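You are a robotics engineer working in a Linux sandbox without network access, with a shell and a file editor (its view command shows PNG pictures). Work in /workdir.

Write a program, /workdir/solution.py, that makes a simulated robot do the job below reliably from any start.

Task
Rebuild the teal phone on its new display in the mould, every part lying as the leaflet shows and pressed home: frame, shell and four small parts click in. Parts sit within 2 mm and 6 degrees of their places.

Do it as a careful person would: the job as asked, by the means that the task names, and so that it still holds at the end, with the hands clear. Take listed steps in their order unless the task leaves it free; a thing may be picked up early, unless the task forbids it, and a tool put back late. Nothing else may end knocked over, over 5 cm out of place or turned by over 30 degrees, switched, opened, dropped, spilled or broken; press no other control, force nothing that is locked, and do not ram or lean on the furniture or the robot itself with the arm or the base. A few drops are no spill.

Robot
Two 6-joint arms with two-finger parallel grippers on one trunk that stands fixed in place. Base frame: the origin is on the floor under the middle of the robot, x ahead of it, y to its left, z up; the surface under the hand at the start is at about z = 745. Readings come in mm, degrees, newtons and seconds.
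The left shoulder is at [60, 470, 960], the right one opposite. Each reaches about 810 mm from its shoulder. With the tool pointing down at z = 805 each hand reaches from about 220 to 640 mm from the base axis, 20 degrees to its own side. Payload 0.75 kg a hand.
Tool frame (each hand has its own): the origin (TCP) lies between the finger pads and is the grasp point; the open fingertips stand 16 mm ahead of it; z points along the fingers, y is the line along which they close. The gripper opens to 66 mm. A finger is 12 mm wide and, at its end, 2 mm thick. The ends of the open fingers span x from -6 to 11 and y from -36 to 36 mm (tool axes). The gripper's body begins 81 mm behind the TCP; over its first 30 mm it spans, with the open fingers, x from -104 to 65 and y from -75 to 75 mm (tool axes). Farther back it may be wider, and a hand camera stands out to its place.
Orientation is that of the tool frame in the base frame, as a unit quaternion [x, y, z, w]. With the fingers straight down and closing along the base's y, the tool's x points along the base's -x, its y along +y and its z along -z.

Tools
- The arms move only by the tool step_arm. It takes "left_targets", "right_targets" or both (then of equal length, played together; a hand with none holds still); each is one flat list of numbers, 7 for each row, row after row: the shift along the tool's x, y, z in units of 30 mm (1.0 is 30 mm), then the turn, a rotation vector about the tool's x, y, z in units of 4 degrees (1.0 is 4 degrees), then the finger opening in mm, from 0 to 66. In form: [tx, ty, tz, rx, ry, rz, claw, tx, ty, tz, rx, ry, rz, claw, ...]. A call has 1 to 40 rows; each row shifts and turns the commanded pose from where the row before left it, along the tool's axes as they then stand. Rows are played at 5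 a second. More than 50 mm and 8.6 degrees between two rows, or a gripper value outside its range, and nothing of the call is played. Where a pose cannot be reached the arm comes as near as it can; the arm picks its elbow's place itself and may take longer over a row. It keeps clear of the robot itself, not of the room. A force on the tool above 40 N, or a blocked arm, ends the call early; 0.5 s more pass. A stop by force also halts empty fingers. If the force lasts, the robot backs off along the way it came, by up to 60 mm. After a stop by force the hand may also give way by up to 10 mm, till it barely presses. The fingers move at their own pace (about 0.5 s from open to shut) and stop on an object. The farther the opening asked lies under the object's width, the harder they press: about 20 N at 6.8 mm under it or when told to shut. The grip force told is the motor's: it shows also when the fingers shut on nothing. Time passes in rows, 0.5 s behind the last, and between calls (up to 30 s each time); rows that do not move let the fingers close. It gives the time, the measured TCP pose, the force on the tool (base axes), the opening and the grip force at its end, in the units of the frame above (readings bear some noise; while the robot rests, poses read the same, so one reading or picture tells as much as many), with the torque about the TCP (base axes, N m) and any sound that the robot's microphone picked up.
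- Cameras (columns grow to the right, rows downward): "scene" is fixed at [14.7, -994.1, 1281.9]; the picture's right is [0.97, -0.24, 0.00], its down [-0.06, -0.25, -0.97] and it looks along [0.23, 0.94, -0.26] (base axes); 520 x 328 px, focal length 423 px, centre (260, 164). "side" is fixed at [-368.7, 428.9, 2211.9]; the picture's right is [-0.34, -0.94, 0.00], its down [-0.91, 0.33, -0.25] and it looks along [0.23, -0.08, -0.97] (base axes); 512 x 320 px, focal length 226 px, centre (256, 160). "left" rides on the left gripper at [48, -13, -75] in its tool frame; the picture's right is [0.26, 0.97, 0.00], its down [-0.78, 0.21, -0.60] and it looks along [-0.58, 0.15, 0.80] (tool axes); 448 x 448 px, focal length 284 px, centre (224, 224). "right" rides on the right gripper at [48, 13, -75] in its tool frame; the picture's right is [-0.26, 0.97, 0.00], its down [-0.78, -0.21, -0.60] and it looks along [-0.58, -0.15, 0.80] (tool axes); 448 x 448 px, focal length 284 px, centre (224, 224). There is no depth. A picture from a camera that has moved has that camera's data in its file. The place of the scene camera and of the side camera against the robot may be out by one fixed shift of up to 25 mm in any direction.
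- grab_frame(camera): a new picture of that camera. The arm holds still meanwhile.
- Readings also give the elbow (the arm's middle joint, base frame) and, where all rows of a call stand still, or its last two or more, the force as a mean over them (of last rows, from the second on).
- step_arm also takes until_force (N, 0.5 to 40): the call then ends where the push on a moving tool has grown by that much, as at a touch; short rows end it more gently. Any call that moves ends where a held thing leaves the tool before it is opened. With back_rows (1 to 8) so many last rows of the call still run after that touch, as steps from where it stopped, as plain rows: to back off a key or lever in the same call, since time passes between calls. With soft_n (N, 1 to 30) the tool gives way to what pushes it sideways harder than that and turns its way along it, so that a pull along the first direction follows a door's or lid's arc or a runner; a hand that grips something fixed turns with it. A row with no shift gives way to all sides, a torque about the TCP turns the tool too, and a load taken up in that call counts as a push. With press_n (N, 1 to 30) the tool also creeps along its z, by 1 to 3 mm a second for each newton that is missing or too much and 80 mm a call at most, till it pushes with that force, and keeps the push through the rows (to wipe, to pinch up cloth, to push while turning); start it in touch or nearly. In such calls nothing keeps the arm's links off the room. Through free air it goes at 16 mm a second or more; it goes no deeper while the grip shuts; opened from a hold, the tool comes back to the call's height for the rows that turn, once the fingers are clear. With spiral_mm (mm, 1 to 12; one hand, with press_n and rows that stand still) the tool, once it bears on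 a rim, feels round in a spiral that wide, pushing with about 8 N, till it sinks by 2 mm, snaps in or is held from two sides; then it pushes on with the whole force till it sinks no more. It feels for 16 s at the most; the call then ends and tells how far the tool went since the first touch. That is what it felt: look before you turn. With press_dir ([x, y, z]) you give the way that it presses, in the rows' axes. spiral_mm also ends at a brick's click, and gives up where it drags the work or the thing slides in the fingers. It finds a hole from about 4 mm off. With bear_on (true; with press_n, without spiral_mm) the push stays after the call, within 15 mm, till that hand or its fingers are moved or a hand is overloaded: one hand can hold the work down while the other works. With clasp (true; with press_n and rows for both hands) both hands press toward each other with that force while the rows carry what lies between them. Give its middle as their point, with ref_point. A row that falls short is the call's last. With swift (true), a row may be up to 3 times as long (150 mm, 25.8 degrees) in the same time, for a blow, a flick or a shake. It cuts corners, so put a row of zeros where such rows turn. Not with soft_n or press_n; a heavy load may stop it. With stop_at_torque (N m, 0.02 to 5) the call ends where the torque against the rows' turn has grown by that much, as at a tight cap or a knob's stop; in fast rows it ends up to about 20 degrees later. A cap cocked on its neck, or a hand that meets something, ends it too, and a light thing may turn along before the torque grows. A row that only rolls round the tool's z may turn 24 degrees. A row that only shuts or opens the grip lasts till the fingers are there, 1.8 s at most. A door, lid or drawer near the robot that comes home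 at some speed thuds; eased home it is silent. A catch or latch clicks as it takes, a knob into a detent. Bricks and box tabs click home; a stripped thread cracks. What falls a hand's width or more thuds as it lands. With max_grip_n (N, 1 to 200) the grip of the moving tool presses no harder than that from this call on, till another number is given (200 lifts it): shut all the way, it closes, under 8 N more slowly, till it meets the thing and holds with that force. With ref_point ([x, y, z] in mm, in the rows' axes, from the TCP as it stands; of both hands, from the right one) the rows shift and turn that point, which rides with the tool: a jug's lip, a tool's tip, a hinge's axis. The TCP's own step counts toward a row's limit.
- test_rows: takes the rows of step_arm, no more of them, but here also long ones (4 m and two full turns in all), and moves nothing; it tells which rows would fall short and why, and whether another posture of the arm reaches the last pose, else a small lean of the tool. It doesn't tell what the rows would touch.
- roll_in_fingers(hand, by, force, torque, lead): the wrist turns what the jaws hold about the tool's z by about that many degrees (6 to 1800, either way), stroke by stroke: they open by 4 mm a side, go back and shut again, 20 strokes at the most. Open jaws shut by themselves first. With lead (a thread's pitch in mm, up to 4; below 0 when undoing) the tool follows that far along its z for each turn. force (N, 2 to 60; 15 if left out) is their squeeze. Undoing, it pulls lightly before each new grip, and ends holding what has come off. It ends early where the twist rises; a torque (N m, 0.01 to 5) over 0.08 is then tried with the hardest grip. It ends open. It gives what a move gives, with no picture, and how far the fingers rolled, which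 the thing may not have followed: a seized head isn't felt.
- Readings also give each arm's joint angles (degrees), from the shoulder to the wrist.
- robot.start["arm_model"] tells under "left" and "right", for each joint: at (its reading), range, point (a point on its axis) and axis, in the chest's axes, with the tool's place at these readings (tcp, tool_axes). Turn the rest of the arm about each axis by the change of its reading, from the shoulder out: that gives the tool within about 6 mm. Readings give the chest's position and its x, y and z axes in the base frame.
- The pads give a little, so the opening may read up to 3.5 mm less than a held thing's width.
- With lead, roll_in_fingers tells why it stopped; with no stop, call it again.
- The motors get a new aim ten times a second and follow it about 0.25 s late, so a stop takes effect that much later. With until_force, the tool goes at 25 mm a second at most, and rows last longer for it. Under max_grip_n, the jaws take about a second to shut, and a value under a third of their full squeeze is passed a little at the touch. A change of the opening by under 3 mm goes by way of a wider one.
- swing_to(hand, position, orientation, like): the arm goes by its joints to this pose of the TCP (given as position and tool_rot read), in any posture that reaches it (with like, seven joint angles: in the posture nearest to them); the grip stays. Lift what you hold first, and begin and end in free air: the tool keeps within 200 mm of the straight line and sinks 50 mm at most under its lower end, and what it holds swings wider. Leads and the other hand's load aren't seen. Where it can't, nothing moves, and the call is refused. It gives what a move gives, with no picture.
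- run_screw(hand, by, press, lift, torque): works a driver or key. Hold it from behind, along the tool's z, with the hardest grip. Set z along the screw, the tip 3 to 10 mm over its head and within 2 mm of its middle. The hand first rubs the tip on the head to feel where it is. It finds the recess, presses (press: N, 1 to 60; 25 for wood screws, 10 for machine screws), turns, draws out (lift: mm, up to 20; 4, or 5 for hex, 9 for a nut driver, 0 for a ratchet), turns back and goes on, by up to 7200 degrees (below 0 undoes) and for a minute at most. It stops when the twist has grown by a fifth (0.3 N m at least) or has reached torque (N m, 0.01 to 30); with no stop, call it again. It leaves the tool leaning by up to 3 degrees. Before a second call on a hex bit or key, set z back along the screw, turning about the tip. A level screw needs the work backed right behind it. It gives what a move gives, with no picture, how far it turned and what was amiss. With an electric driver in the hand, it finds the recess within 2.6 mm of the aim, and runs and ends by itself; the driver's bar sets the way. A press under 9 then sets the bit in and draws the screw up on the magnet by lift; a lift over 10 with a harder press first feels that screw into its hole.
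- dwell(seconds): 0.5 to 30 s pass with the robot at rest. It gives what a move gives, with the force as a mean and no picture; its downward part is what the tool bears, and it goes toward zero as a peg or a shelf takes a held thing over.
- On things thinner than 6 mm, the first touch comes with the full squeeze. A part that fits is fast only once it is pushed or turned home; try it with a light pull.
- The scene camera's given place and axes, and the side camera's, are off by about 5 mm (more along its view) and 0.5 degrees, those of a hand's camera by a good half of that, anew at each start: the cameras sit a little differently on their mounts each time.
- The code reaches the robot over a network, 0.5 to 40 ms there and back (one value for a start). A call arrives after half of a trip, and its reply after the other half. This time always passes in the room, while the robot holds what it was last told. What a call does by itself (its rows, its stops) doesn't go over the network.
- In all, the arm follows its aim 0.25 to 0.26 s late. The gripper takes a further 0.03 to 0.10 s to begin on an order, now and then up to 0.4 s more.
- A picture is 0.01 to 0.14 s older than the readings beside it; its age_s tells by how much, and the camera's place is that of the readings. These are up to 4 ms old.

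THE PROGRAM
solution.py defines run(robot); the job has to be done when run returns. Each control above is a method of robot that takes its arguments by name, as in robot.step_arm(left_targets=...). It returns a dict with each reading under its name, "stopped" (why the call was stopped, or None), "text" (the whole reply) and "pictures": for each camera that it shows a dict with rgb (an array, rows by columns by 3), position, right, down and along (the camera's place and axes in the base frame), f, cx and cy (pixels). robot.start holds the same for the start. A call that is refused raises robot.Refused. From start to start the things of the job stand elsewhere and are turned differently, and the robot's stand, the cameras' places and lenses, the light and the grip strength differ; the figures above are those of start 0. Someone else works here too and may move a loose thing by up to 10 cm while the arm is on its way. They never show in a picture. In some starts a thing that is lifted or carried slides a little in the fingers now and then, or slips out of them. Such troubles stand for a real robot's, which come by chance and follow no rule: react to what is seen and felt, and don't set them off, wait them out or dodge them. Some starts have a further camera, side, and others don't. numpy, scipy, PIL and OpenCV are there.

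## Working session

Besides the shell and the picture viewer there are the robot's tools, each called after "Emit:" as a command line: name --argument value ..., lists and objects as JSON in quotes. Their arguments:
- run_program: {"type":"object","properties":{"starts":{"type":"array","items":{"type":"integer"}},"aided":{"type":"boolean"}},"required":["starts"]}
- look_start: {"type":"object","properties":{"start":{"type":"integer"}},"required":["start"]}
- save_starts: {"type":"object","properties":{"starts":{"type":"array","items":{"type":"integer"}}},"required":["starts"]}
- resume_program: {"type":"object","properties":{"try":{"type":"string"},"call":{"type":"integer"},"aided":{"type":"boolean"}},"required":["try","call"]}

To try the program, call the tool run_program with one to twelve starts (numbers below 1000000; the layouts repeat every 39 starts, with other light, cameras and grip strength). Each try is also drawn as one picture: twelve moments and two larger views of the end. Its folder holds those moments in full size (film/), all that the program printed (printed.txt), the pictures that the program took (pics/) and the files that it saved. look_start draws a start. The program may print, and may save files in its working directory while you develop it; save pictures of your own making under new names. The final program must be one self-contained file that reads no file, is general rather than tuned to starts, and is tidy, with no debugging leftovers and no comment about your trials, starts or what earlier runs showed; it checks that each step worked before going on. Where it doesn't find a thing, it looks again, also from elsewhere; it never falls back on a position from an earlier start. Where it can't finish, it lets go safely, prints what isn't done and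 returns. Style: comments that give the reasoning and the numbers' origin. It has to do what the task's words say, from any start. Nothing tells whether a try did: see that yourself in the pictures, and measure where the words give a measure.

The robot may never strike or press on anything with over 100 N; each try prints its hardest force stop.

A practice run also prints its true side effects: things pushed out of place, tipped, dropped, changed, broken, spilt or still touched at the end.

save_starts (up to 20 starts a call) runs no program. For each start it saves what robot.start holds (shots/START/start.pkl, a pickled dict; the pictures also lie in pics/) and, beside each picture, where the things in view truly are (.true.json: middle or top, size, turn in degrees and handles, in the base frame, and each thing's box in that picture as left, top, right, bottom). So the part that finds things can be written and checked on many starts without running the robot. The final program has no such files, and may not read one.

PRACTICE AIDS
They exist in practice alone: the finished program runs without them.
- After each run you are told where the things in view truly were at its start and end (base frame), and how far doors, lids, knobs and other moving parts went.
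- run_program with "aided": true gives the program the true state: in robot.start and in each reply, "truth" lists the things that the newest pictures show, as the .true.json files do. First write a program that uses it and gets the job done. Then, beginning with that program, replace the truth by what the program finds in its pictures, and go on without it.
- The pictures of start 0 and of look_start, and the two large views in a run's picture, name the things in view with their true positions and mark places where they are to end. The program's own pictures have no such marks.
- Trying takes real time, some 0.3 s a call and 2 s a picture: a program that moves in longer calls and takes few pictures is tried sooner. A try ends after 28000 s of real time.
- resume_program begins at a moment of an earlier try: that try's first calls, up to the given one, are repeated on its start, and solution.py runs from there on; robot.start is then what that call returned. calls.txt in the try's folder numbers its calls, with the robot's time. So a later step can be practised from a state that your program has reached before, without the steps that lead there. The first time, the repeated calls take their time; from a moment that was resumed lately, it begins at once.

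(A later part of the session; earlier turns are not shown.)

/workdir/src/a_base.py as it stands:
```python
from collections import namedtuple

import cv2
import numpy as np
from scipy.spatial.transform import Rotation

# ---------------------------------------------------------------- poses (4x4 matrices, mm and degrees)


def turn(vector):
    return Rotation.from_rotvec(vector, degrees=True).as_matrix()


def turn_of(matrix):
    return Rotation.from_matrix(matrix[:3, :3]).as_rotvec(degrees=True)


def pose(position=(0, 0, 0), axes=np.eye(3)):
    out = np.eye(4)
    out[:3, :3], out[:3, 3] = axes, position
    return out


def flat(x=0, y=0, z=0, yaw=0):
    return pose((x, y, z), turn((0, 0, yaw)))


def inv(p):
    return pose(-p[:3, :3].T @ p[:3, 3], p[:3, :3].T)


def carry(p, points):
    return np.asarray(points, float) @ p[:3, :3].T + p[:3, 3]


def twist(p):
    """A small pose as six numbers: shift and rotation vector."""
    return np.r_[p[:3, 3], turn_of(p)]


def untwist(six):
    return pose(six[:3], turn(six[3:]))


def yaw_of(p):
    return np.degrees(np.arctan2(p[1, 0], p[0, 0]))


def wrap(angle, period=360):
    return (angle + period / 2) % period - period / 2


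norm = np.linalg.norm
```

```bash
cd /workdir; ls; wc -l src/*.py; cat mk.sh
```

```text
__pycache__
an2.py
an3.py
an4.py
an5.py
an6.py
an7.py
an8.py
an9.py
arm0.py
ba.py
cr.py
dev.py
e1.py
e2.py
e3.py
e4.py
fing.pkl
fing.py
fing2.py
geo.py
kin.py
lf.py
lm.py
mk.sh
mont.py
o2.py
o3.py
ortho.py
ph.py
pics
plot.py
r18.npy
reg.pkl
reg.py
reg.txt
reg2.pkl
runs
sh.py
shots
solution.py
src
start0
t.py
t1.py
t_cal.py
t_joint.py
t_search.py
tab.py
tj.py
tr.py
v
x1.py
x2.py
x3.py
x4.py
   54 src/a_base.py
  111 src/b_arm.py
   58 src/c_model.py
   67 src/d_things.py
  234 src/e_vision.py
  207 src/f_hand.py
   59 src/g_bench.py
  197 src/h_job.py
   41 src/z_dev.py
 1028 total
#!/bin/sh
cd /workdir; cat src/a_base.py src/b_arm.py src/c_model.py src/d_things.py src/e_vision.py src/f_hand.py src/g_bench.py "$@" > solution.py; python3 -m py_compile solution.py
```

```bash
cd /workdir; cat src/a_base.py src/b_arm.py src/c_model.py
```

```text
from collections import namedtuple

import cv2
import numpy as np
from scipy.spatial.transform import Rotation

# ---------------------------------------------------------------- poses (4x4 matrices, mm and degrees)


def turn(vector):
    return Rotation.from_rotvec(vector, degrees=True).as_matrix()


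def turn_of(matrix):
    return Rotation.from_matrix(matrix[:3, :3]).as_rotvec(degrees=True)


def pose(position=(0, 0, 0), axes=np.eye(3)):
    out = np.eye(4)
    out[:3, :3], out[:3, 3] = axes, position
    return out


def flat(x=0, y=0, z=0, yaw=0):
    return pose((x, y, z), turn((0, 0, yaw)))


def inv(p):
    return pose(-p[:3, :3].T @ p[:3, 3], p[:3, :3].T)


def carry(p, points):
    return np.asarray(points, float) @ p[:3, :3].T + p[:3, 3]


def twist(p):
    """A small pose as six numbers: shift and rotation vector."""
    return np.r_[p[:3, 3], turn_of(p)]


def untwist(six):
    return pose(six[:3], turn(six[3:]))


def yaw_of(p):
    return np.degrees(np.arctan2(p[1, 0], p[0, 0]))


def wrap(angle, period=360):
    return (angle + period / 2) % period - period / 2


norm = np.linalg.norm

# ---------------------------------------------------------------- the arms

# Link lengths and joint ranges as robot.start['arm_model'] gives them; all joints are counted as on the right arm.
UPPER_ARM, FOREARM, HAND = np.array([59.55, 0, 300]), 300, 199.7
LOWEST, HIGHEST = np.array([-175, -104, 2, -175, -105, -175]), np.array([175, 70, 178, 175, 126, 175])
STIFFNESS = np.array([1.5, 4.6, 3.9, 0.3, 0.8, 0.2])  # N m for each degree that a joint trails its command
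STICTION = np.array([0.15, 0.6, 0.4, 0.12, 0.2, 0.25])  # degrees that its command must lead before a joint turns
DOWN = turn((0, 180, 0))


class Trouble(Exception):
    """A step can't be finished as planned."""


class Slipped(Trouble):
    """The held part has left the fingers."""


class Arm:
    """One arm as its readings tell it, and the pose it was last commanded to."""

    def __init__(self, robot, side):
        self.robot, self.side = robot, side
        self.mirror = 1 if side == 'right' else -1
        self.shoulder = np.array(robot.start['chest position']) + (60, -470 * self.mirror, 0)
        self.grip, self.span, self.clicks = 66, None, 0  # span: the opening while a part is held
        self.note(robot.start)
        self.command = self.pose

    def note(self, reply):
        name = self.side + '_'
        self.pose = pose(reply[name + 'position'], Rotation.from_quat(reply[name + 'tool_rot']).as_matrix())
        self.force, self.opening = np.array(reply[name + 'contact_force']), reply[name + 'opening']
        self.listen(reply)

    def listen(self, reply):
        self.clicks += sum(line.count('snap') + line.count('click') for line in reply['text'].split('\n') if 'heard' in line)

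    def moved(self, reply):
        """Take in the reply to a move, and raise what went wrong in it."""
        self.note(reply)
        stopped = reply.get('stopped') or ''
        if stopped:
            self.command = self.pose
        if self.span is not None and ('left the tool' in stopped or self.opening < self.span - 2.5):
            self.span = None
            raise Slipped('the part slipped from the fingers')
        if stopped and 'left the tool' not in stopped:
            raise Trouble(stopped)

    def forward(self, joints):
        """The tool's pose at these joint angles."""
        upper = pose(self.shoulder, turn((0, 0, joints[0])) @ turn((0, joints[1], 0)))
        wrist = pose((0, 0, FOREARM), Rotation.from_euler('ZYZ', joints[3:], degrees=True).as_matrix())
        return upper @ pose(UPPER_ARM, turn((0, joints[2], 0))) @ wrist @ flat(z=HAND)

    def gearing(self, joints, point):
        """How the tool shifts at this point, and turns, for a degree of each joint."""
        back = inv(self.forward(joints)) @ pose(point)
        return np.array([twist(pose(-point) @ self.forward(joints + k) @ back) * 100 for k in np.eye(6) / 100]).T

    def joints(self, tool):
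        """Joint angles for a tool pose, elbow up; None beyond the arm's stretch."""
        wrist = tool[:3, 3] - HAND * tool[:3, 2] - self.shoulder
        upper, crank = norm(UPPER_ARM), np.arctan2(UPPER_ARM[0], UPPER_ARM[2])
        cosine = (wrist @ wrist - upper ** 2 - FOREARM ** 2) / (2 * upper * FOREARM)
        if cosine > 1:
            return None
        bend = np.arccos(cosine)
        rise = np.arctan2(norm(wrist[:2]), wrist[2]) - np.arctan2(FOREARM * np.sin(bend), upper + FOREARM * cosine)
        waist, shoulder, elbow = np.degrees([np.arctan2(wrist[1], wrist[0]), rise - crank, bend + crank])
        forearm = turn((0, 0, waist)) @ turn((0, shoulder + elbow, 0))
        return np.r_[waist, shoulder, elbow, Rotation.from_matrix(forearm.T @ tool[:3, :3]).as_euler('ZYZ', degrees=True)]

    def spare(self, tool):
        """How far (mm) the wrist stays within the arm's stretch; small too where a joint nears its end."""
        joints = self.joints(tool)
        stretch = norm(UPPER_ARM) + FOREARM - norm(tool[:3, 3] - HAND * tool[:3, 2] - self.shoulder)
        if joints is None:
            return stretch
        return min(stretch, 4 * min((joints - LOWEST).min(), (HIGHEST - joints).min(), joints[4] - 8))

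    def outward(self, point):
        """The level direction from the shoulder to a point."""
        way = (point - self.shoulder) * (1, 1, 0)
        return way / norm(way)

    def play(self, poses, **options):
        """Command these poses, a row each."""
        rows = []
        for step in poses:
            rows += [*twist(inv(self.command) @ step) / (30, 30, 30, 4, 4, 4), self.grip]
            self.command = step
        self.moved(self.robot.step_arm(**{self.side + '_targets': [float(x) for x in rows]}, **options))

    def line(self, goal, pace=45):
        """Rows along a straight line from the present command, at most pace mm and 7 degrees each."""
        start = self.command
        roll = self.joints(goal)[5] - self.joints(start)[5]  # the way round that keeps the last joint in its range
        shift, tilt = goal[:3, 3] - start[:3, 3], turn_of(goal @ flat(yaw=-roll) @ inv(start))
        count = int(np.clip(np.ceil(max(norm(shift) / pace, norm(tilt + roll * start[:3, 2]) / 7)), 1, 38))
        return [pose(start[:3, 3] + shift * k, turn(tilt * k) @ start[:3, :3] @ turn((0, 0, roll * k)))
                for k in np.arange(1, count + 1) / count]

    def swing(self, goal):
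        """Go to a pose by the joints. This hits their angles several times more exactly than rows do."""
        like = np.insert(self.joints(goal) * (self.mirror, 1, 1, self.mirror, 1, self.mirror), 2, 0)
        reply = self.robot.swing_to(hand=self.side, position=goal[:3, 3].tolist(), like=like.tolist(),
                                    orientation=Rotation.from_matrix(goal[:3, :3]).as_quat().tolist())
        self.command = goal
        self.moved(reply)
# ---------------------------------------------------------------- shapes


def outline(x, y, length, width, radius, spacing=None):
    """Points round a rounded rectangle, anticlockwise, with their outward normals.

    Without spacing these are the polygon's corners; with it, evenly spread samples of its edge."""
    radius = min(radius, length / 2, width / 2)
    half = np.array([length / 2 - radius, width / 2 - radius])
    corners = half * np.array([[1, 1], [-1, 1], [-1, -1], [1, -1], [1, 1]])
    points, normals = [], []
    for k in range(4):
        if spacing:
            arc = round(radius * np.pi / 2 / spacing + 0.2)
            side = round(norm(corners[k + 1] - corners[k]) / spacing)
            angles = k + (np.arange(arc) + 0.5) / max(arc, 1)
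            steps = (np.arange(side) + 1) / (side + 1)
        else:
            angles, steps = k + np.linspace(0, 1, 6 if radius else 1), []
        for angle, step in [(a, 0) for a in angles] + [(k + 1, s) for s in steps]:
            normal = np.array([np.cos(angle * np.pi / 2), np.sin(angle * np.pi / 2)])
            points.append(corners[k] + step * (corners[k + 1] - corners[k]) + radius * normal)
            normals.append(normal)
    return np.reshape(points, (-1, 2)) + (x, y), np.reshape(normals, (-1, 2))


def lifted(points, z):
    return np.c_[points, np.full(len(points), float(z))]


class Slab:
    """An upright block with a rounded-rectangle plan; with wall it is a rim round a pocket.

    edges names the edges that are crisp enough to measure on: t(op), f(oot), i(nner top), j (inner foot)."""

    def __init__(self, x, y, length, width, radius, z0, z1, top, side=None, wall=0, edges='t'):
        self.plan, self.z0, self.z1, self.wall, self.edges = (x, y, length, width, radius), z0, z1, wall, edges
        self.top, self.side = top, side or tuple(0.55 * c for c in top)
        inner = (x, y, length - 2 * wall, width - 2 * wall, max(radius - wall, 0.01 * radius))
        outer = outline(*self.plan)[0]
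        self.lids, self.flanks = [lifted(outer, z1)], []
        rings = [outer]
        if wall:
            hole = outline(*inner)[0]
            rings.append(hole[::-1])
            self.lids = [lifted([outer[k - 1], outer[k], hole[k], hole[k - 1]], z1) for k in range(len(outer))]
        if z1 > z0:
            self.flanks = [np.r_[lifted([r[k - 1], r[k]], z0), lifted([r[k], r[k - 1]], z1)]
                           for r in rings for k in range(len(r))]
        spacing = np.clip((length + width) / 30, 1.2, 3)
        samples = [np.zeros((0, 7))]
        for kind in edges:
            points, normals = outline(*(inner if kind in 'ij' else self.plan), spacing)
            normals = -normals if kind in 'ij' else normals
            foot = kind in 'fj'
            samples.append(np.c_[lifted(points, z0 if foot else z1), lifted(normals, 0), np.full(len(points), foot)])
        self.samples = np.concatenate(samples)
```

```bash
cd /workdir; cat src/d_things.py src/e_vision.py
```

```text
GREEN, BLUE, BEIGE = (66, 115, 64), (88, 120, 150), (170, 163, 145)
METAL, GREY, DARK, BLACK = (175, 175, 170), (135, 138, 146), (58, 58, 62), (25, 25, 25)
RED, ORANGE, YELLOW, GOLD, TEAL = (135, 48, 42), (175, 105, 55), (200, 160, 45), (175, 140, 55), (42, 105, 118)
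BOARD, NAVY, PALE, IVORY = (48, 95, 58), (45, 52, 115), (170, 174, 182), (200, 195, 175)


def mark(x, y, length, width, z, colour, radius=0, edges='t'):
    return Slab(x, y, length, width, radius, z, z, colour, edges=edges)


def disc(x, y, diameter, z, colour, edges='t'):
    return mark(x, y, diameter, diameter, z, colour, diameter / 2, edges)


SHAPES = dict(
    display=[Slab(0, 0, 127.4, 58.7, 6.8, 0, 1.7, BLACK, BLACK, edges='tf'), mark(0, 0, 125.1, 56.1, 1.7, METAL, 5.5),
             mark(6, -4, 72.4, 8, 1.7, ORANGE), mark(51, 1, 18, 38.2, 1.7, (215, 140, 95)),
             mark(-33.2, -4, 6, 10.1, 1.7, YELLOW), mark(51.5, 10, 9, 12.1, 1.7, (70, 120, 170))],
    frame=[Slab(0, 0, 128.2, 59.2, 7, 0, 0.7, BLACK, BLACK, edges='tf'), mark(0, 0, 120.1, 52, 0.7, GREY, 1),
           mark(8.2, 0, 55.6, 52, 0.7, PALE, edges=''), mark(48.2, 0, 24.6, 52.4, 0.7, DARK),
           mark(-34.9, -9.1, 12, 13.1, 0.7, ORANGE), mark(-33.7, 18.3, 4.9, 5.2, 0.7, (160, 142, 40)),
           mark(8.4, 10.4, 36, 5.3, 0.7, (200, 204, 208)), mark(8.4, -10.4, 36, 5.3, 0.7, (200, 204, 208)),
           Slab(0, 0, 125.3, 55.7, 5, 0.7, 1.8, BLACK, BLACK, wall=1.6, edges='i')],
    shell=[Slab(0, 0, 128.3, 59.4, 7.3, 0, 5.6, TEAL, edges='tf'), disc(-39.6, 0.2, 4.1, 5.6, IVORY),
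           disc(-39.5, 14, 13.6, 6.7, DARK)],
    vib=[Slab(0, 0, 8.4, 8.4, 4.2, 0, 3.1, METAL), disc(0, 0, 6.3, 3.45, (45, 85, 160))],
    ear=[Slab(0, 0, 6.5, 13.5, 0, 0, 3, METAL), mark(0, 0, 4, 11, 3.45, (140, 38, 35))],
    selfie=[Slab(0, 0, 8, 8, 0, 0, 2.9, (45, 45, 45), edges='tf'), disc(0, 0, 2.9, 5, (25, 32, 70))],
    jack=[Slab(0, 0, 13.7, 6.5, 0, 0, 4.1, IVORY, (150, 150, 135), edges='tf'), mark(5.4, 0, 2.4, 6.1, 4.1, DARK)],
    cam=[Slab(0, 0, 11, 11, 0, 0, 2.8, GOLD, edges='tf'),
         Slab(0, 0, 8.3, 8.3, 4.15, 2.8, 3.7, (50, 50, 52), BLACK, edges='tf')],
    shield=[Slab(0, 0, 17.3, 25.2, 0, 0, 1.8, METAL), mark(0, 0, 12, 20, 2.1, ORANGE)],
    speaker=[Slab(0, 0, 19, 13, 0, 0, 4, (45, 45, 45), edges='tf'), mark(0, 0, 12.9, 8.8, 4, METAL)],
    glass=[Slab(0, 0, 12.5, 12.5, 6.25, 0, 2.4, METAL), disc(0, 0, 10.8, 2.6, BLACK)],
    main=[Slab(0, 0, 28, 50, 0, 0, 0.7, BOARD, edges='tf'),
          disc(9.9, 21, 5.2, 0.7, (205, 180, 110)), disc(9.9, -21, 5.2, 0.7, (205, 180, 110)),
          disc(9.9, 21, 2.4, 0.7, DARK, ''), disc(9.9, -21, 2.4, 0.7, DARK, ''),
          Slab(-5.1, 14, 13.8, 13.8, 0, 0.7, 1.4, (140, 145, 120), wall=1.2, edges='ti'),
          Slab(10.1, 0, 3.2, 11.8, 0, 0.7, 2.2, DARK), Slab(-3.1, -9, 14.1, 22.2, 0, 0.7, 2, METAL),
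          mark(-3.1, -3.6, 12.1, 9.3, 2.2, DARK), mark(-3.1, -14.2, 12.1, 9.6, 2.2, DARK)],
    charge=[Slab(0, 0, 20, 22, 0, 0, 0.7, NAVY, edges='tf'),
            disc(-6, 7, 5.4, 0.7, (190, 165, 105)), disc(-6, -7, 5.4, 0.7, (190, 165, 105)),
            disc(-6, 7, 2.6, 0.7, DARK, ''), disc(-6, -7, 2.6, 0.7, DARK, ''),
            Slab(0.2, 6.7, 3.4, 3, 0, 0.7, 1.6, GOLD), Slab(6.4, -2, 6.6, 7.8, 0, 0.7, 3.2, METAL)],
    batt=[Slab(0, 0, 53, 43.1, 0, 0, 4.5, (50, 50, 50), edges='tf'), mark(-22.6, 0, 7.2, 41.3, 4.5, YELLOW)],
    modules=[Slab(0, 0, 206, 204, 6, 0, 4.5, BLUE, edges='tf')],
    panels=[Slab(0, 0, 150, 262, 6, 0, 4, BEIGE, edges='tf')],
    mould=[Slab(0, 0, 176, 106, 6, 0, 13.2, METAL, (60, 85, 55), edges='t'),
           Slab(0, 0, 116.4, 44, 0, 13.2, 22, RED, (35, 18, 15), edges='t')],
)

# Where the parts wait on their rests (the rests' own axes); all lie on pedestals whose tops are 13 mm up.
WAITING = dict(
    panels=dict(display=(0, -90), frame=(0, 0), shell=(0, 90)),
    modules=dict(vib=(-78, -78), ear=(-32, -78), selfie=(14, -78), jack=(66, -78), cam=(-78, -22), shield=(-26, -22),
                 speaker=(28, -22), glass=(80, -22), main=(-72, 56), charge=(-16, 56), batt=(58, 56)),
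    mould={})
STATIONS = list(WAITING)
PEDESTAL, TABLE = 13, 745

# The pedestals stand 1 mm inside their parts; the mould's posts only hide things, being too shiny to measure on.
for _station, _colour in (('modules', BLUE), ('panels', BEIGE)):
    SHAPES[_station] += [Slab(*at, *np.subtract(SHAPES[part][0].plan[2:4], 2), 0, 4.5, PEDESTAL, _colour, edges='')
                         for part, at in WAITING[_station].items()]
SHAPES['posts'] = [Slab(x * i, y * j, *size, 0, 13.2, 27, GREY, edges='')
                   for x, y, *size in ((50, 33, 12, 6), (67.4, 16, 6, 12)) for i in (-1, 1) for j in (-1, 1)]

# ---------------------------------------------------------------- seeing

FINE = 4  # shapes are drawn this many times finer than the picture


class View:
    """One picture with its camera's pose, and what the shapes would look like in it."""

    def __init__(self, picture, camera=None):
        self.image = np.sqrt(picture['rgb'].astype(np.float32) + 12)  # evens out shadow and glare
        self.focal, self.centre = picture['f'], np.array([picture['cx'], picture['cy']]) - 0.5
        axes = np.array([picture['right'], picture['down'], picture['along']]).T
        self.told = pose(picture['position'], Rotation.from_matrix(axes).as_matrix())
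        self.camera = self.told if camera is None else camera
        self.size = np.array(self.image.shape[1::-1])
        self.hidden = np.zeros(self.image.shape[:2], np.uint8)

    def pixels(self, points):
        """Pixel positions of points given in the camera's frame."""
        return points[..., :2] / np.maximum(points[..., 2:], 1) * self.focal + self.centre

    def project(self, points):
        return self.pixels(carry(inv(self.camera), points))

    def is_clear(self, pixels, margin=0):
        """Whether these pixels lie in the picture and not behind the fingers."""
        inside = np.all((pixels >= margin) & (pixels <= self.size - 1 - margin), -1)
        u, v = np.moveaxis(np.clip(np.rint(pixels), 0, self.size - 1).astype(int), -1, 0)
        return inside & (self.hidden[v, u] == 0)

    def hide(self, points):
        """Leave out of account what lies behind the body with these corners."""
        hull = cv2.convexHull(np.rint(self.project(points)).astype(np.int32))
        cv2.polylines(cv2.fillConvexPoly(self.hidden, hull, 1), [hull], True, 1, 2)

    def draw(self, bodies, ground=GREEN, window=None):
        """Paint (shape, pose) pairs in order. Gives the colours, and which slab shows at each fine pixel."""
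        low, high = window if window is not None else (np.zeros(2, int), self.size)
        shape = tuple((high - low)[::-1] * FINE)
        colours, owner = np.empty(shape + (3,), np.uint8), np.zeros(shape, np.int16)
        colours[:] = ground
        number = 0
        for slabs, place in bodies:
            to_camera = inv(self.camera) @ place
            for slab in slabs:
                number += 1
                for faces, colour in ((slab.flanks, slab.side), (slab.lids, slab.top)):
                    if not len(faces):
                        continue
                    faces = carry(to_camera, faces)
                    fine = (self.pixels(faces) - low + 0.5) * FINE - 0.5
                    after = np.roll(fine, -1, 1)
                    facing = (fine[..., 0] * after[..., 1] - fine[..., 1] * after[..., 0]).sum(1) < 0
                    shown = (fine.max(1) > 0).all(1) & (fine.min(1) < shape[::-1]).all(1)
                    for polygon in np.rint(fine[facing & shown & (faces[..., 2].min(1) > 15)] * 16).astype(np.int32):
                        cv2.fillConvexPoly(colours, polygon, colour, shift=4)
                        cv2.fillConvexPoly(owner, polygon, number, shift=4)
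        small = cv2.resize(colours, tuple(high - low), interpolation=cv2.INTER_AREA).astype(np.float32)
        return np.sqrt(cv2.GaussianBlur(small, (0, 0), 0.7) + 12), owner


def cross_sections(image, pixels, normals, offsets):
    """The image's colours along each normal, averaged over three lines side by side."""
    along = normals[:, ::-1] * (1, -1)
    lines = pixels[:, None] + normals[:, None] * offsets[:, None]
    return sum(cv2.remap(image, (lines + k * along[:, None]).astype(np.float32), None, cv2.INTER_LINEAR,
                         borderMode=cv2.BORDER_REPLICATE) for k in (-1, 0, 1)) / 3


class Edges:
    """Points on the shapes' visible edges, each with how well the picture matches at shifts across it."""

    def __init__(self, view, bodies, wanted, reach, ground=GREEN):
        rows, number = [np.zeros((0, 9))], 0
        for index, (slabs, place) in enumerate(bodies):
            for slab in slabs:
                number += 1
                if index in wanted:
                    s = slab.samples
                    rows.append(np.c_[carry(place, s[:, :3]), s[:, 3:6] @ place[:3, :3].T, s[:, 6],
                                      np.tile((number, index), (len(s), 1))])
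        rows = np.concatenate(rows)
        self.total = len(rows)
        points = carry(inv(view.camera), rows[:, :3])
        outward = rows[:, 3:6] @ view.camera[:3, :3]
        up = np.array([place[:3, 2] for _, place in bodies])[rows[:, 8].astype(int)] @ view.camera[:3, :3]
        pixels = view.pixels(points)
        normals = (view.pixels(points + np.cross(up, outward) * 0.1) - pixels)[:, ::-1] * (-1, 1)
        normals /= norm(normals, axis=1, keepdims=True) + 1e-9
        keep = (points[:, 2] > 20) & ((rows[:, 6] == 0) | ((outward * points).sum(1) < 0))
        for offset in (-2.5, 0, 2.5):
            keep &= view.is_clear(pixels + offset * normals, 1)
        self.shifts = np.arange(-reach, reach + 0.25, 0.5)
        self.scores = np.zeros((0, len(self.shifts)))
        if keep.any():
            low = np.maximum(pixels[keep].min(0).astype(int) - 8, 0)
            drawn, owner = view.draw(bodies, ground, (low, np.minimum(pixels[keep].max(0).astype(int) + 9, view.size)))
            u, v = np.rint((pixels[keep] - low + 0.5) * FINE - 0.5).astype(int).T
            model = cross_sections(drawn, pixels[keep] - low, normals[keep], np.arange(-6, 7) / 2)
            model -= model.mean(1, keepdims=True)
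            contrast = norm(model, axis=(1, 2))
            # An edge counts if nothing drawn later covers it and it stands out from what lies behind.
            shows = (cv2.dilate(owner, np.ones((5, 5)))[v, u] == rows[keep, 7]) & (contrast > 2)
            keep[keep] = shows
        self.points, self.pixels, self.normals = rows[keep, :3], pixels[keep], normals[keep]
        self.slab, self.body, self.rows = rows[keep, 7].astype(int), rows[keep, 8].astype(int), rows[keep]
        if keep.any():
            model, contrast = model[shows], contrast[shows, None]
            seen = cross_sections(view.image, self.pixels, self.normals, np.arange(-reach - 3, reach + 3.25, 0.5))
            seen = np.lib.stride_tricks.sliding_window_view(seen, 13, axis=1)
            seen = seen - seen.mean(3, keepdims=True)
            # Normalised correlation, damped where the picture is much fainter than the model.
            spread = np.sqrt((seen ** 2).sum((2, 3)) + 0.5 + (0.2 * contrast) ** 2)
            self.scores = np.einsum('nsck,nkc->ns', seen, model) / contrast / spread

    def match(self, expected, width):
        """For each point the best matching shift near the expected one, and a weight for it."""
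        s = self.scores
        peaks = (s[:, 1:-1] >= s[:, :-2]) & (s[:, 1:-1] >= s[:, 2:])
        merit = np.clip(s[:, 1:-1] - 0.4, 0, 1) ** 2 * peaks
        best = np.argmax(merit / (1 + ((self.shifts[1:-1] - expected[:, None]) / width) ** 2), 1)
        left, top, right = (s[np.arange(len(s)), best + k] for k in range(3))
        found = self.shifts[best + 1] + 0.25 * (right - left) / np.maximum(2 * top - left - right, 1e-6)
        found += 0.5 / FINE  # filled polygons come out half a fine pixel too large
        weight = merit[np.arange(len(s)), best] / 0.25 / (1 + ((found - expected) / width) ** 2) ** 2
        return np.where(weight > 0, found, expected), np.minimum(weight, 1)

    def slopes(self, view, pivot):
        """How far each point moves across its edge as its body shifts and turns in the pivot's frame."""
        to_camera = inv(view.camera) @ pivot
        local = carry(inv(pivot), self.points)
        points = carry(to_camera, local)
        pull = np.c_[self.normals, -(self.normals * points[:, :2]).sum(1) / points[:, 2]] * view.focal / points[:, 2:]
        pull = pull @ to_camera[:3, :3]
        return np.c_[pull, np.cross(local, pull) * np.pi / 180]


Fit = namedtuple('Fit', 'motion share count doubt')


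def spread(*deviations):
    return np.diag(np.square(deviations))


def align(view, bodies, wanted, pivot, leeway, reaches, ground=GREEN):
    """Find the motion of the wanted bodies, as one, that brings their edges onto the picture's.

    leeway: the covariance of their shift along and turn about the pivot's axes. reaches: pixels
    searched in each pass. Gives the motion, the share of the edge points that agree with it, their
    number, and the covariance that is left."""
    prior, motion = np.linalg.inv(leeway), np.eye(4)
    for reach in reaches:
        moved = [(slabs, motion @ place if k in wanted else place) for k, (slabs, place) in enumerate(bodies)]
        edges = Edges(view, moved, wanted, reach, ground)
        if len(edges.points) < 4:
            return Fit(motion, 0.0, 0, leeway)
        slopes, so_far, step = edges.slopes(view, motion @ pivot), twist(inv(pivot) @ motion @ pivot), np.zeros(6)
        for width in np.geomspace(reach, 0.7, 8):
            found, weight = edges.match(slopes @ step, width)
            weighted = slopes.T * weight / max(0.6, width / 2) ** 2  # edges are good to about 0.6 px
            information = weighted @ slopes + prior
            step = np.linalg.solve(information, weighted @ found - prior @ so_far)
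        motion = motion @ pivot @ untwist(step) @ inv(pivot)
    return Fit(motion, np.mean(weight > 0.15), np.sum(weight > 0.15), np.linalg.inv(information))


def from_above(view, plane, half, scale):
    """The picture laid onto a plane: a square map of this half width (mm) at scale mm a pixel."""
    ticks = np.arange(-round(half / scale), round(half / scale) + 1) * scale
    grid = np.stack(np.meshgrid(ticks, -ticks) + (np.zeros((len(ticks),) * 2),), -1)
    points = carry(inv(view.camera) @ plane, grid)
    pixels = view.pixels(points)
    coarser = scale * view.focal / norm(plane[:3, 3] - view.camera[:3, 3])
    image = cv2.GaussianBlur(view.image, (0, 0), coarser / 2) if coarser > 1.2 else view.image
    return cv2.remap(image, pixels.astype(np.float32), None, cv2.INTER_LINEAR), \
        view.is_clear(pixels) & (points[..., 2] > 20)


def search(view, bodies, centre, height, size, half, yaws, scale, ground=GREEN):
    """Slide and turn a drawing of the bodies (posed about their own origin) over the picture.

    They are sought within half of centre, their main face lying height above it; size is the radius
    that the drawing covers. Gives the best pose and its correlation."""
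    plane = flat(*centre[:2], centre[2] + height)
    seen, clear = from_above(view, plane, half + size, scale)
    backdrop = np.sqrt(np.array(ground, np.float32) + 12)
    seen = (seen - backdrop) * clear[..., None]
    n = 2 * round(size / scale) + 1
    above = View(dict(rgb=np.zeros((n, n, 3)), f=1e5 / scale, cx=n / 2, cy=n / 2, position=(0, 0, 1e5),
                      right=(1, 0, 0), down=(0, -1, 0), along=(0, 0, -1)))
    drawing = above.draw(bodies, ground)[0] - backdrop
    best = (-1, None)
    for yaw in yaws:
        turned = cv2.warpAffine(drawing, cv2.getRotationMatrix2D(((n - 1) / 2,) * 2, float(yaw), 1), (n, n))
        turned -= turned.mean((0, 1))
        region = cv2.dilate((np.abs(turned - turned[0, 0]).sum(2) > 0.3).astype(np.float32), np.ones((9, 9)))
        score = masked_correlation(seen, clear.astype(np.float32), turned, region)
        row, column = np.unravel_index(np.argmax(score), score.shape)
        if score[row, column] > best[0]:
            middle = (len(score) - 1) / 2
            best = score[row, column], flat(centre[0] + (column - middle) * scale,
                                            centre[1] - (row - middle) * scale, centre[2], yaw)
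    return best[1], best[0]


def masked_correlation(seen, clear, drawing, region):
    """Normalised correlation over the pixels that are both in the drawing's region and in clear view."""
    def slide(a, b):
        return cv2.matchTemplate(np.ascontiguousarray(a, np.float32), np.ascontiguousarray(b, np.float32), cv2.TM_CCORR)

    drawing = drawing * region[..., None]
    count = slide(clear, region) + 1
    product, seen_power = slide(seen, drawing), slide((seen ** 2).sum(2), region)
    drawn_power = slide(clear, (drawing ** 2).sum(2))
    for k in range(3):
        seen_sum, drawn_sum = slide(seen[..., k], region), slide(clear, drawing[..., k])
        product -= seen_sum * drawn_sum / count
        seen_power -= seen_sum ** 2 / count
        drawn_power -= drawn_sum ** 2 / count
    drawn_power = np.maximum(drawn_power, 0) + 1
    score = product / np.sqrt((np.maximum(seen_power, 0) + 0.1 * drawn_power) * drawn_power)
    return score * np.minimum(count / region.sum() / 0.7, 1)  # mostly hidden matches count less


def dark_edge(image, pixels, normals, reach):
    """How far along each normal the picture steps from finger black to something lighter, and by how much."""
    offsets = np.arange(-reach, reach + 0.1, 0.25)
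    grey = cross_sections(image, pixels, normals, offsets).mean(2)
    rise = (grey[:, 8:] - grey[:, :-8]) * (grey[:, :-8] < np.median(grey.min(1)) + 3.5)
    around = np.clip(rise.argmax(1), 5, rise.shape[1] - 6)[:, None] + np.arange(-5, 6)
    peak = np.take_along_axis(rise, around, 1)
    peak = np.maximum(peak - peak.max(1, keepdims=True) / 2, 0) + 1e-9
    return (peak * offsets[around + 4]).sum(1) / peak.sum(1), rise.max(1)
```

```bash
cd /workdir; cat src/f_hand.py src/g_bench.py
```

```text
# ---------------------------------------------------------------- the hands

# A finger as the hand camera shows it: tool x, distance out from the finger's inner face, tool z.
FINGER_EDGES = np.array([[(14.61, 15.36, -15), (8.08, 2.78, 15.83)], [(8.38, 0.02, 15.83), (-1.53, 0.02, 15.91)],
                         [(-1.53, 0.02, 15.91), (-17.7, 4.44, -30)]])
FINGER_BODY = np.array([(8.4, 0, 15.9), (8.1, 2.8, 15.9), (-1.5, 0, 15.9), (-1.5, 2.8, 15.9),
                        (22.4, 6.6, -52), (22.4, 30.5, -52), (-25.7, 6.6, -52), (-25.7, 30.5, -52)])
TIP = np.array([3.4, 0, 15.9])  # midway between the fingertips' ends


def on_finger(points, side, opening):
    return (points + (0, opening / 2, 0)) * (1, side, 1)


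class Hand(Arm):
    """An arm with its camera, and what it has learnt from its pictures.

    The readings are off by millimetres and degrees, mostly because each joint's zero is off. A Kalman filter
    follows these six errors together with the stations' places (x, y, z and yaw each). The waist's error is taken
    as nil, so each hand has places of its own."""

    def __init__(self, robot, side):
        super().__init__(robot, side)
        self.mount = inv(self.pose) @ View(robot.start['pictures'][side]).told
        self.bias, self.place = np.zeros(6), {}
        self.doubt = spread(0, 0.6, 0.6, 2.5, 2.5, 4, *[0] * 4 * len(STATIONS))
        self.idle = 0  # the upward force read while descending freely, which is the joints' friction
        self.local = np.eye(4)  # what the last picture showed beyond the joints' errors

    @property
    def tool(self):
        """Where the tool truly is."""
        return self.local @ self.forward(self.joints(self.pose) + self.bias)

    @property
    def tip(self):
        return carry(self.tool, TIP)

    def look(self):
        self.local = np.eye(4)
        reply = self.robot.grab_frame(camera=self.side)
        self.listen(reply)
        view = View(reply['pictures'][self.side], self.tool @ self.mount)
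        for side in (-1, 1):
            view.hide(carry(self.tool, on_finger(FINGER_BODY, side, self.opening)))
        view.opening = self.grip
        return view

    def loosen(self, station, shift, yaw, height=0):
        """Allow for a station having moved by about so much."""
        k = 6 + 4 * STATIONS.index(station)
        self.doubt[k:k + 4, k:k + 4] += spread(shift, shift, height, yaw)

    def fix(self, view, station, bodies):
        """Learn from a picture of a station, given as bodies in its own axes. Tells whether it was recognised."""
        pivot, place, k = pose(self.tip), self.place[station], 6 + 4 * STATIONS.index(station)
        effect = np.zeros((6, len(self.doubt)))  # how the station seems to move with each unknown
        effect[:, :6] = -self.gearing(self.joints(self.pose) + self.bias, self.tip)
        effect[:3, k:k + 3], effect[5, k + 3] = np.eye(3), 1
        effect[:3, k + 3] = np.cross((0, 0, np.pi / 180), self.tip - place[:3, 3])
        leeway = effect @ self.doubt @ effect.T + spread(0.3, 0.3, 0.3, 0.15, 0.15, 0.15)
        pixels = 2 * np.sqrt(np.trace(leeway[:3, :3])) * view.focal / (view.camera[2, 3] - TABLE) + 3
        reaches = [reach for reach in (16, 9) if reach < 1.5 * pixels] + [5, 2]
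        fit = align(view, [(slabs, place @ at) for slabs, at in bodies], range(len(bodies)), pivot, leeway, reaches)
        seen = twist(inv(pivot) @ fit.motion @ pivot)
        log('fix', station, reaches[0], fit.share, fit.count, seen, 'sd', np.sqrt(np.diag(fit.doubt)))
        view.entry.update(station=station, cam=inv(fit.motion @ place) @ view.camera, bodies=bodies, share=fit.share)
        if fit.share < 0.55 or fit.count < 12:
            return False
        gain = self.doubt @ effect.T @ np.linalg.inv(leeway)
        step, tool = gain @ seen, inv(fit.motion @ place) @ self.tool
        # Large steps are good only to first order, and the joints' errors change a little with posture.
        self.doubt += spread(*0.1 * step) - gain @ (leeway - fit.doubt) @ gain.T
        self.doubt[1:6, 1:6] += 0.01 ** 2 * np.eye(5)
        self.bias += step[:6]
        for name, change in zip(STATIONS, step[6:].reshape(-1, 4)):
            if name in self.place:
                self.place[name] = flat(*self.place[name][:3, 3] + change[:3], yaw_of(self.place[name]) + change[3])
        self.local = np.eye(4)
        self.local = self.place[station] @ tool @ inv(self.tool)
        view.camera = self.tool @ self.mount
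        return True

    def calibrate(self, views):
        """Fit the camera's place on the hand to the fingers' outlines. Gives the share of them that it explains."""
        steps = np.linspace(0.12, 0.88, 12)[:, None, None]
        samples = (FINGER_EDGES[:, 0] * (1 - steps) + FINGER_EDGES[:, 1] * steps).reshape(-1, 3)
        ahead = samples + 0.01 * np.tile(FINGER_EDGES[:, 1] - FINGER_EDGES[:, 0], (len(steps), 1))
        prior, change = np.diag(1 / np.square([3, 3, 3, 0.3, 0.3, 0.3])), np.zeros(6)
        for reach in (30, 20, 12, 6, 3, 3):
            slopes, found = [], []
            for view, side in ((view, side) for view in views for side in (-1, 1)):
                def pixels(points, extra=0):
                    return view.pixels(carry(inv(self.mount @ untwist(change + extra)), on_finger(points, side, view.opening)))
                at = pixels(samples)
                normals = (pixels(ahead) - at)[:, ::-1] * (-side, side)
                normals /= norm(normals, axis=1, keepdims=True)
                shift, strength = dark_edge(view.image, at, normals, reach)
                keep = (strength > 1.2) & np.all((at > 2) & (at < view.size - 3), 1)
                slopes.append(np.array([((pixels(samples, k) - at) * normals).sum(1) * 100 for k in np.eye(6) / 100]).T[keep])
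                found.append(shift[keep])
            slopes, found, step = np.concatenate(slopes), np.concatenate(found), np.zeros(6)
            for width in np.geomspace(reach, max(reach / 8, 0.3), 8):
                weighted = slopes.T / (1 + ((found - slopes @ step) / width) ** 2) / width ** 2
                step = np.linalg.solve(weighted @ slopes + prior, weighted @ found - prior @ change)
            change += step
        share = np.sum(np.abs(found - slopes @ step) < 0.5) / (2 * len(views) * len(samples))
        if share > 0.75:
            self.mount = self.mount @ untwist(change)
        return share

    def lag(self):
        """How far each joint trails its command."""
        return self.joints(self.command) - self.joints(self.pose)

    def aim(self, goal):
        """The command that brings the tool to goal if the joints trail their commands as they do now."""
        return self.forward(self.joints(inv(self.local) @ goal) - self.bias + self.lag())

    def move(self, goal, pace=45, rest=0, **options):
        rows = self.line(self.aim(goal), pace)
        self.play(rows + rows[-1:] * rest, **options)

    def travel(self, goal, clear=TABLE + 110, pace=45):
        """Go to a pose far off, keeping the fingertips at least this high on the way."""
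        start, end = self.command, self.aim(goal)
        rows = []
        for stop in (flat(z=max(0, clear - self.tip[2])) @ start, flat(z=max(0, clear - carry(goal, TIP)[2])) @ end, end):
            if norm(twist(inv(self.command) @ stop)) > 1e-6:
                rows += self.line(stop, pace)
                self.command = stop
        self.command = start
        rows += [end]
        for k in range(0, len(rows), 40):
            self.play(rows[k:k + 40])

    def shift(self, way, pace=45, **options):
        self.play(self.line(flat(*way) @ self.command, pace), **options)

    def fingers(self, opening, force=200):
        self.grip = float(np.clip(opening, 0, 66))
        self.play([self.command], max_grip_n=force)

    def bearings(self, point):
        """Level directions at a point, inward and sideways, and how far the tool goes each way for a mm of descent.

        On this slant shoulder, elbow and waist all keep turning one way, so none of them sticks. Going inward
        at twice the rate, the shoulder would stand still."""
        outward, reach = self.outward(point), norm((point - self.shoulder)[:2])
        elbow_alone = np.tan(np.arccos(min(reach / (norm(UPPER_ARM) + FOREARM), 0.97)))
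        return np.array([-outward, self.mirror * np.cross((0, 0, 1), outward)]), np.array([min(0.3, elbow_alone / 2), 0.2])

    def slant(self, point):
        ways, rates = self.bearings(point)
        return rates @ ways - (0, 0, 1)

    def above(self, goal, height):
        return flat(*-height * self.slant(goal[:3, 3])) @ goal

    def edge_down(self, drop, aside):
        """One short step down, and as nearly so far aside as no joint has to turn back for."""
        ways, rates = self.bearings(self.tip)
        self.swing(flat(*np.clip(ways @ aside, 0, 2.2 * drop * rates) @ ways - (0, 0, drop)) @ self.command)

    def run_in(self, goal, height):
        """Come down from some 15 mm higher to this height over goal, which takes up the slack in the joints."""
        self.swing(self.aim(self.above(goal, height + 7)))
        self.swing(self.aim(self.above(goal, height)))
        self.idle = self.force[2]

    def creep(self, goal, height=0, slanting=True):
        """Come down towards goal, to this height over it or until something is in the way. Gives the height left."""
        target, slant = carry(goal, TIP), self.slant(goal[:3, 3]) if slanting else np.array([0, 0, -1])
        for _ in range(25):
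            left = self.tip[2] - target[2]
            if left < height + 0.35 or self.force[2] > self.idle + 3:
                break
            drop = np.clip(0.55 * (left - height), 0.9, 4)
            self.edge_down(drop, drop * slant + 0.7 * (target - left * slant - self.tip))
        return self.tip[2] - target[2]

    def relax(self):
        """After a descent, take the joints' commands back to the middle of their stiction, where they don't creep on."""
        self.swing(self.forward(self.joints(self.command) - STICTION * (self.mirror, 1, 1, 0, -1, self.mirror)))

    def rise(self, height):
        """Go straight up from rest. Shoulder and wrist are first brought to the brink of turning, to start together."""
        self.swing(self.forward(self.joints(self.command) - STICTION * (0, 1, 0, 0, -1, 0)))
        self.swing(flat(z=8) @ self.command)
        self.swing(flat(z=height - 8) @ self.command)

    def push(self, force):
        """Make the fingertips push straight down with this much more force."""
        torques = self.gearing(self.joints(self.pose), carry(self.pose, TIP))[2] * -force * 180 / np.pi / 1000
        self.swing(self.forward(self.joints(self.command) + torques / STIFFNESS))

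    def vantage(self, point, distance):
        """A tool pose that shows point in the free part of the picture, leaning outward as far as reach demands."""
        outward = self.outward(point)
        ray = self.mount[:3, :3] @ (0, -0.2, 1)
        for lean in range(0, 60, 5):
            axes = turn((0, 0, np.degrees(np.arctan2(outward[1], outward[0])))) @ turn((0, -lean, 0)) @ DOWN
            tool = pose(point - axes @ (self.mount[:3, 3] + distance * ray / norm(ray)), axes)
            if self.spare(tool) > 35:
                break
        return tool

# ---------------------------------------------------------------- what is where


def corners(part, place):
    return carry(place, np.concatenate([lifted(outline(*slab.plan)[0], z) for slab in SHAPES[part] for z in (slab.z0, slab.z1)]))


class Bench:
    """Which parts lie on each station, posed in its axes; and how the hands find them."""

    def __init__(self):
        self.parts = {station: {part: flat(*at, PEDESTAL) for part, at in parts.items()} for station, parts in WAITING.items()}

    def bodies(self, station):
        lying = [(SHAPES[part], at) for part, at in self.parts[station].items()]
        return [(SHAPES[station], np.eye(4))] + lying + [(SHAPES['posts'], np.eye(4))] * (station == 'mould')

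    def sight(self, hand, station, near, half):
        """Seek a station in a new picture, within half of a point. Tells whether it was found."""
        view, bodies = hand.look(), self.bodies(station)
        yaws = np.arange(-180, 0 if station == 'mould' else 180, 8)  # the mould looks the same both ways round
        place, score = search(view, bodies, near, 0.7 * PEDESTAL, norm(SHAPES[station][0].plan[2:4]) / 2 + 12, half, yaws, 3)
        log('sight', station, score, place[:3, 3], yaw_of(place))
        if score < 0.4:
            return False
        hand.loosen(station, 15, 6, 0 if station in hand.place else 3)
        hand.place[station] = flat(*place[:2, 3], hand.place.get(station, place)[2, 3], yaw_of(place))
        return hand.fix(view, station, bodies)

    def locate(self, hand, station, spots):
        """Look over these spots until the station is found; then look again from right over it."""
        for spot in spots:
            near = np.r_[spot, TABLE]
            hand.travel(hand.vantage(near, 330))
            if self.sight(hand, station, near, 220):
                hand.travel(hand.vantage(hand.place[station][:3, 3], 250))
                if hand.fix(hand.look(), station, self.bodies(station)):
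                    return
        raise Trouble(f'the {station} was not found')

    def watch(self, hand, station, held=None):
        """Take a picture at a station and learn from it. held is a part in the fingers with its pose in the tool."""
        view = hand.look()
        fingers = view.hidden.copy()
        if held:
            view.hide(corners(held[0], hand.tool @ held[1]))
        hand.loosen(station, 0.2, 0.1)
        if not hand.fix(view, station, self.bodies(station)):
            raise Trouble(f'the {station} is not where it was')
        view.hidden = fingers
        return view

    def measure(self, hand, view, station, part, place, leeway, reaches=(7, 3, 2)):
        """Fit one part, expected at this place, in a picture of a station. Gives its place and the fit."""
        bodies = [(slabs, hand.place[station] @ at) for slabs, at in self.bodies(station) if slabs is not SHAPES[part]]
        fit = align(view, bodies + [(SHAPES[part], place)], [len(bodies)], place, leeway, reaches)
        log('measure', part, fit.share, fit.count, twist(inv(place) @ fit.motion @ place))
        return fit.motion @ place, fit
```

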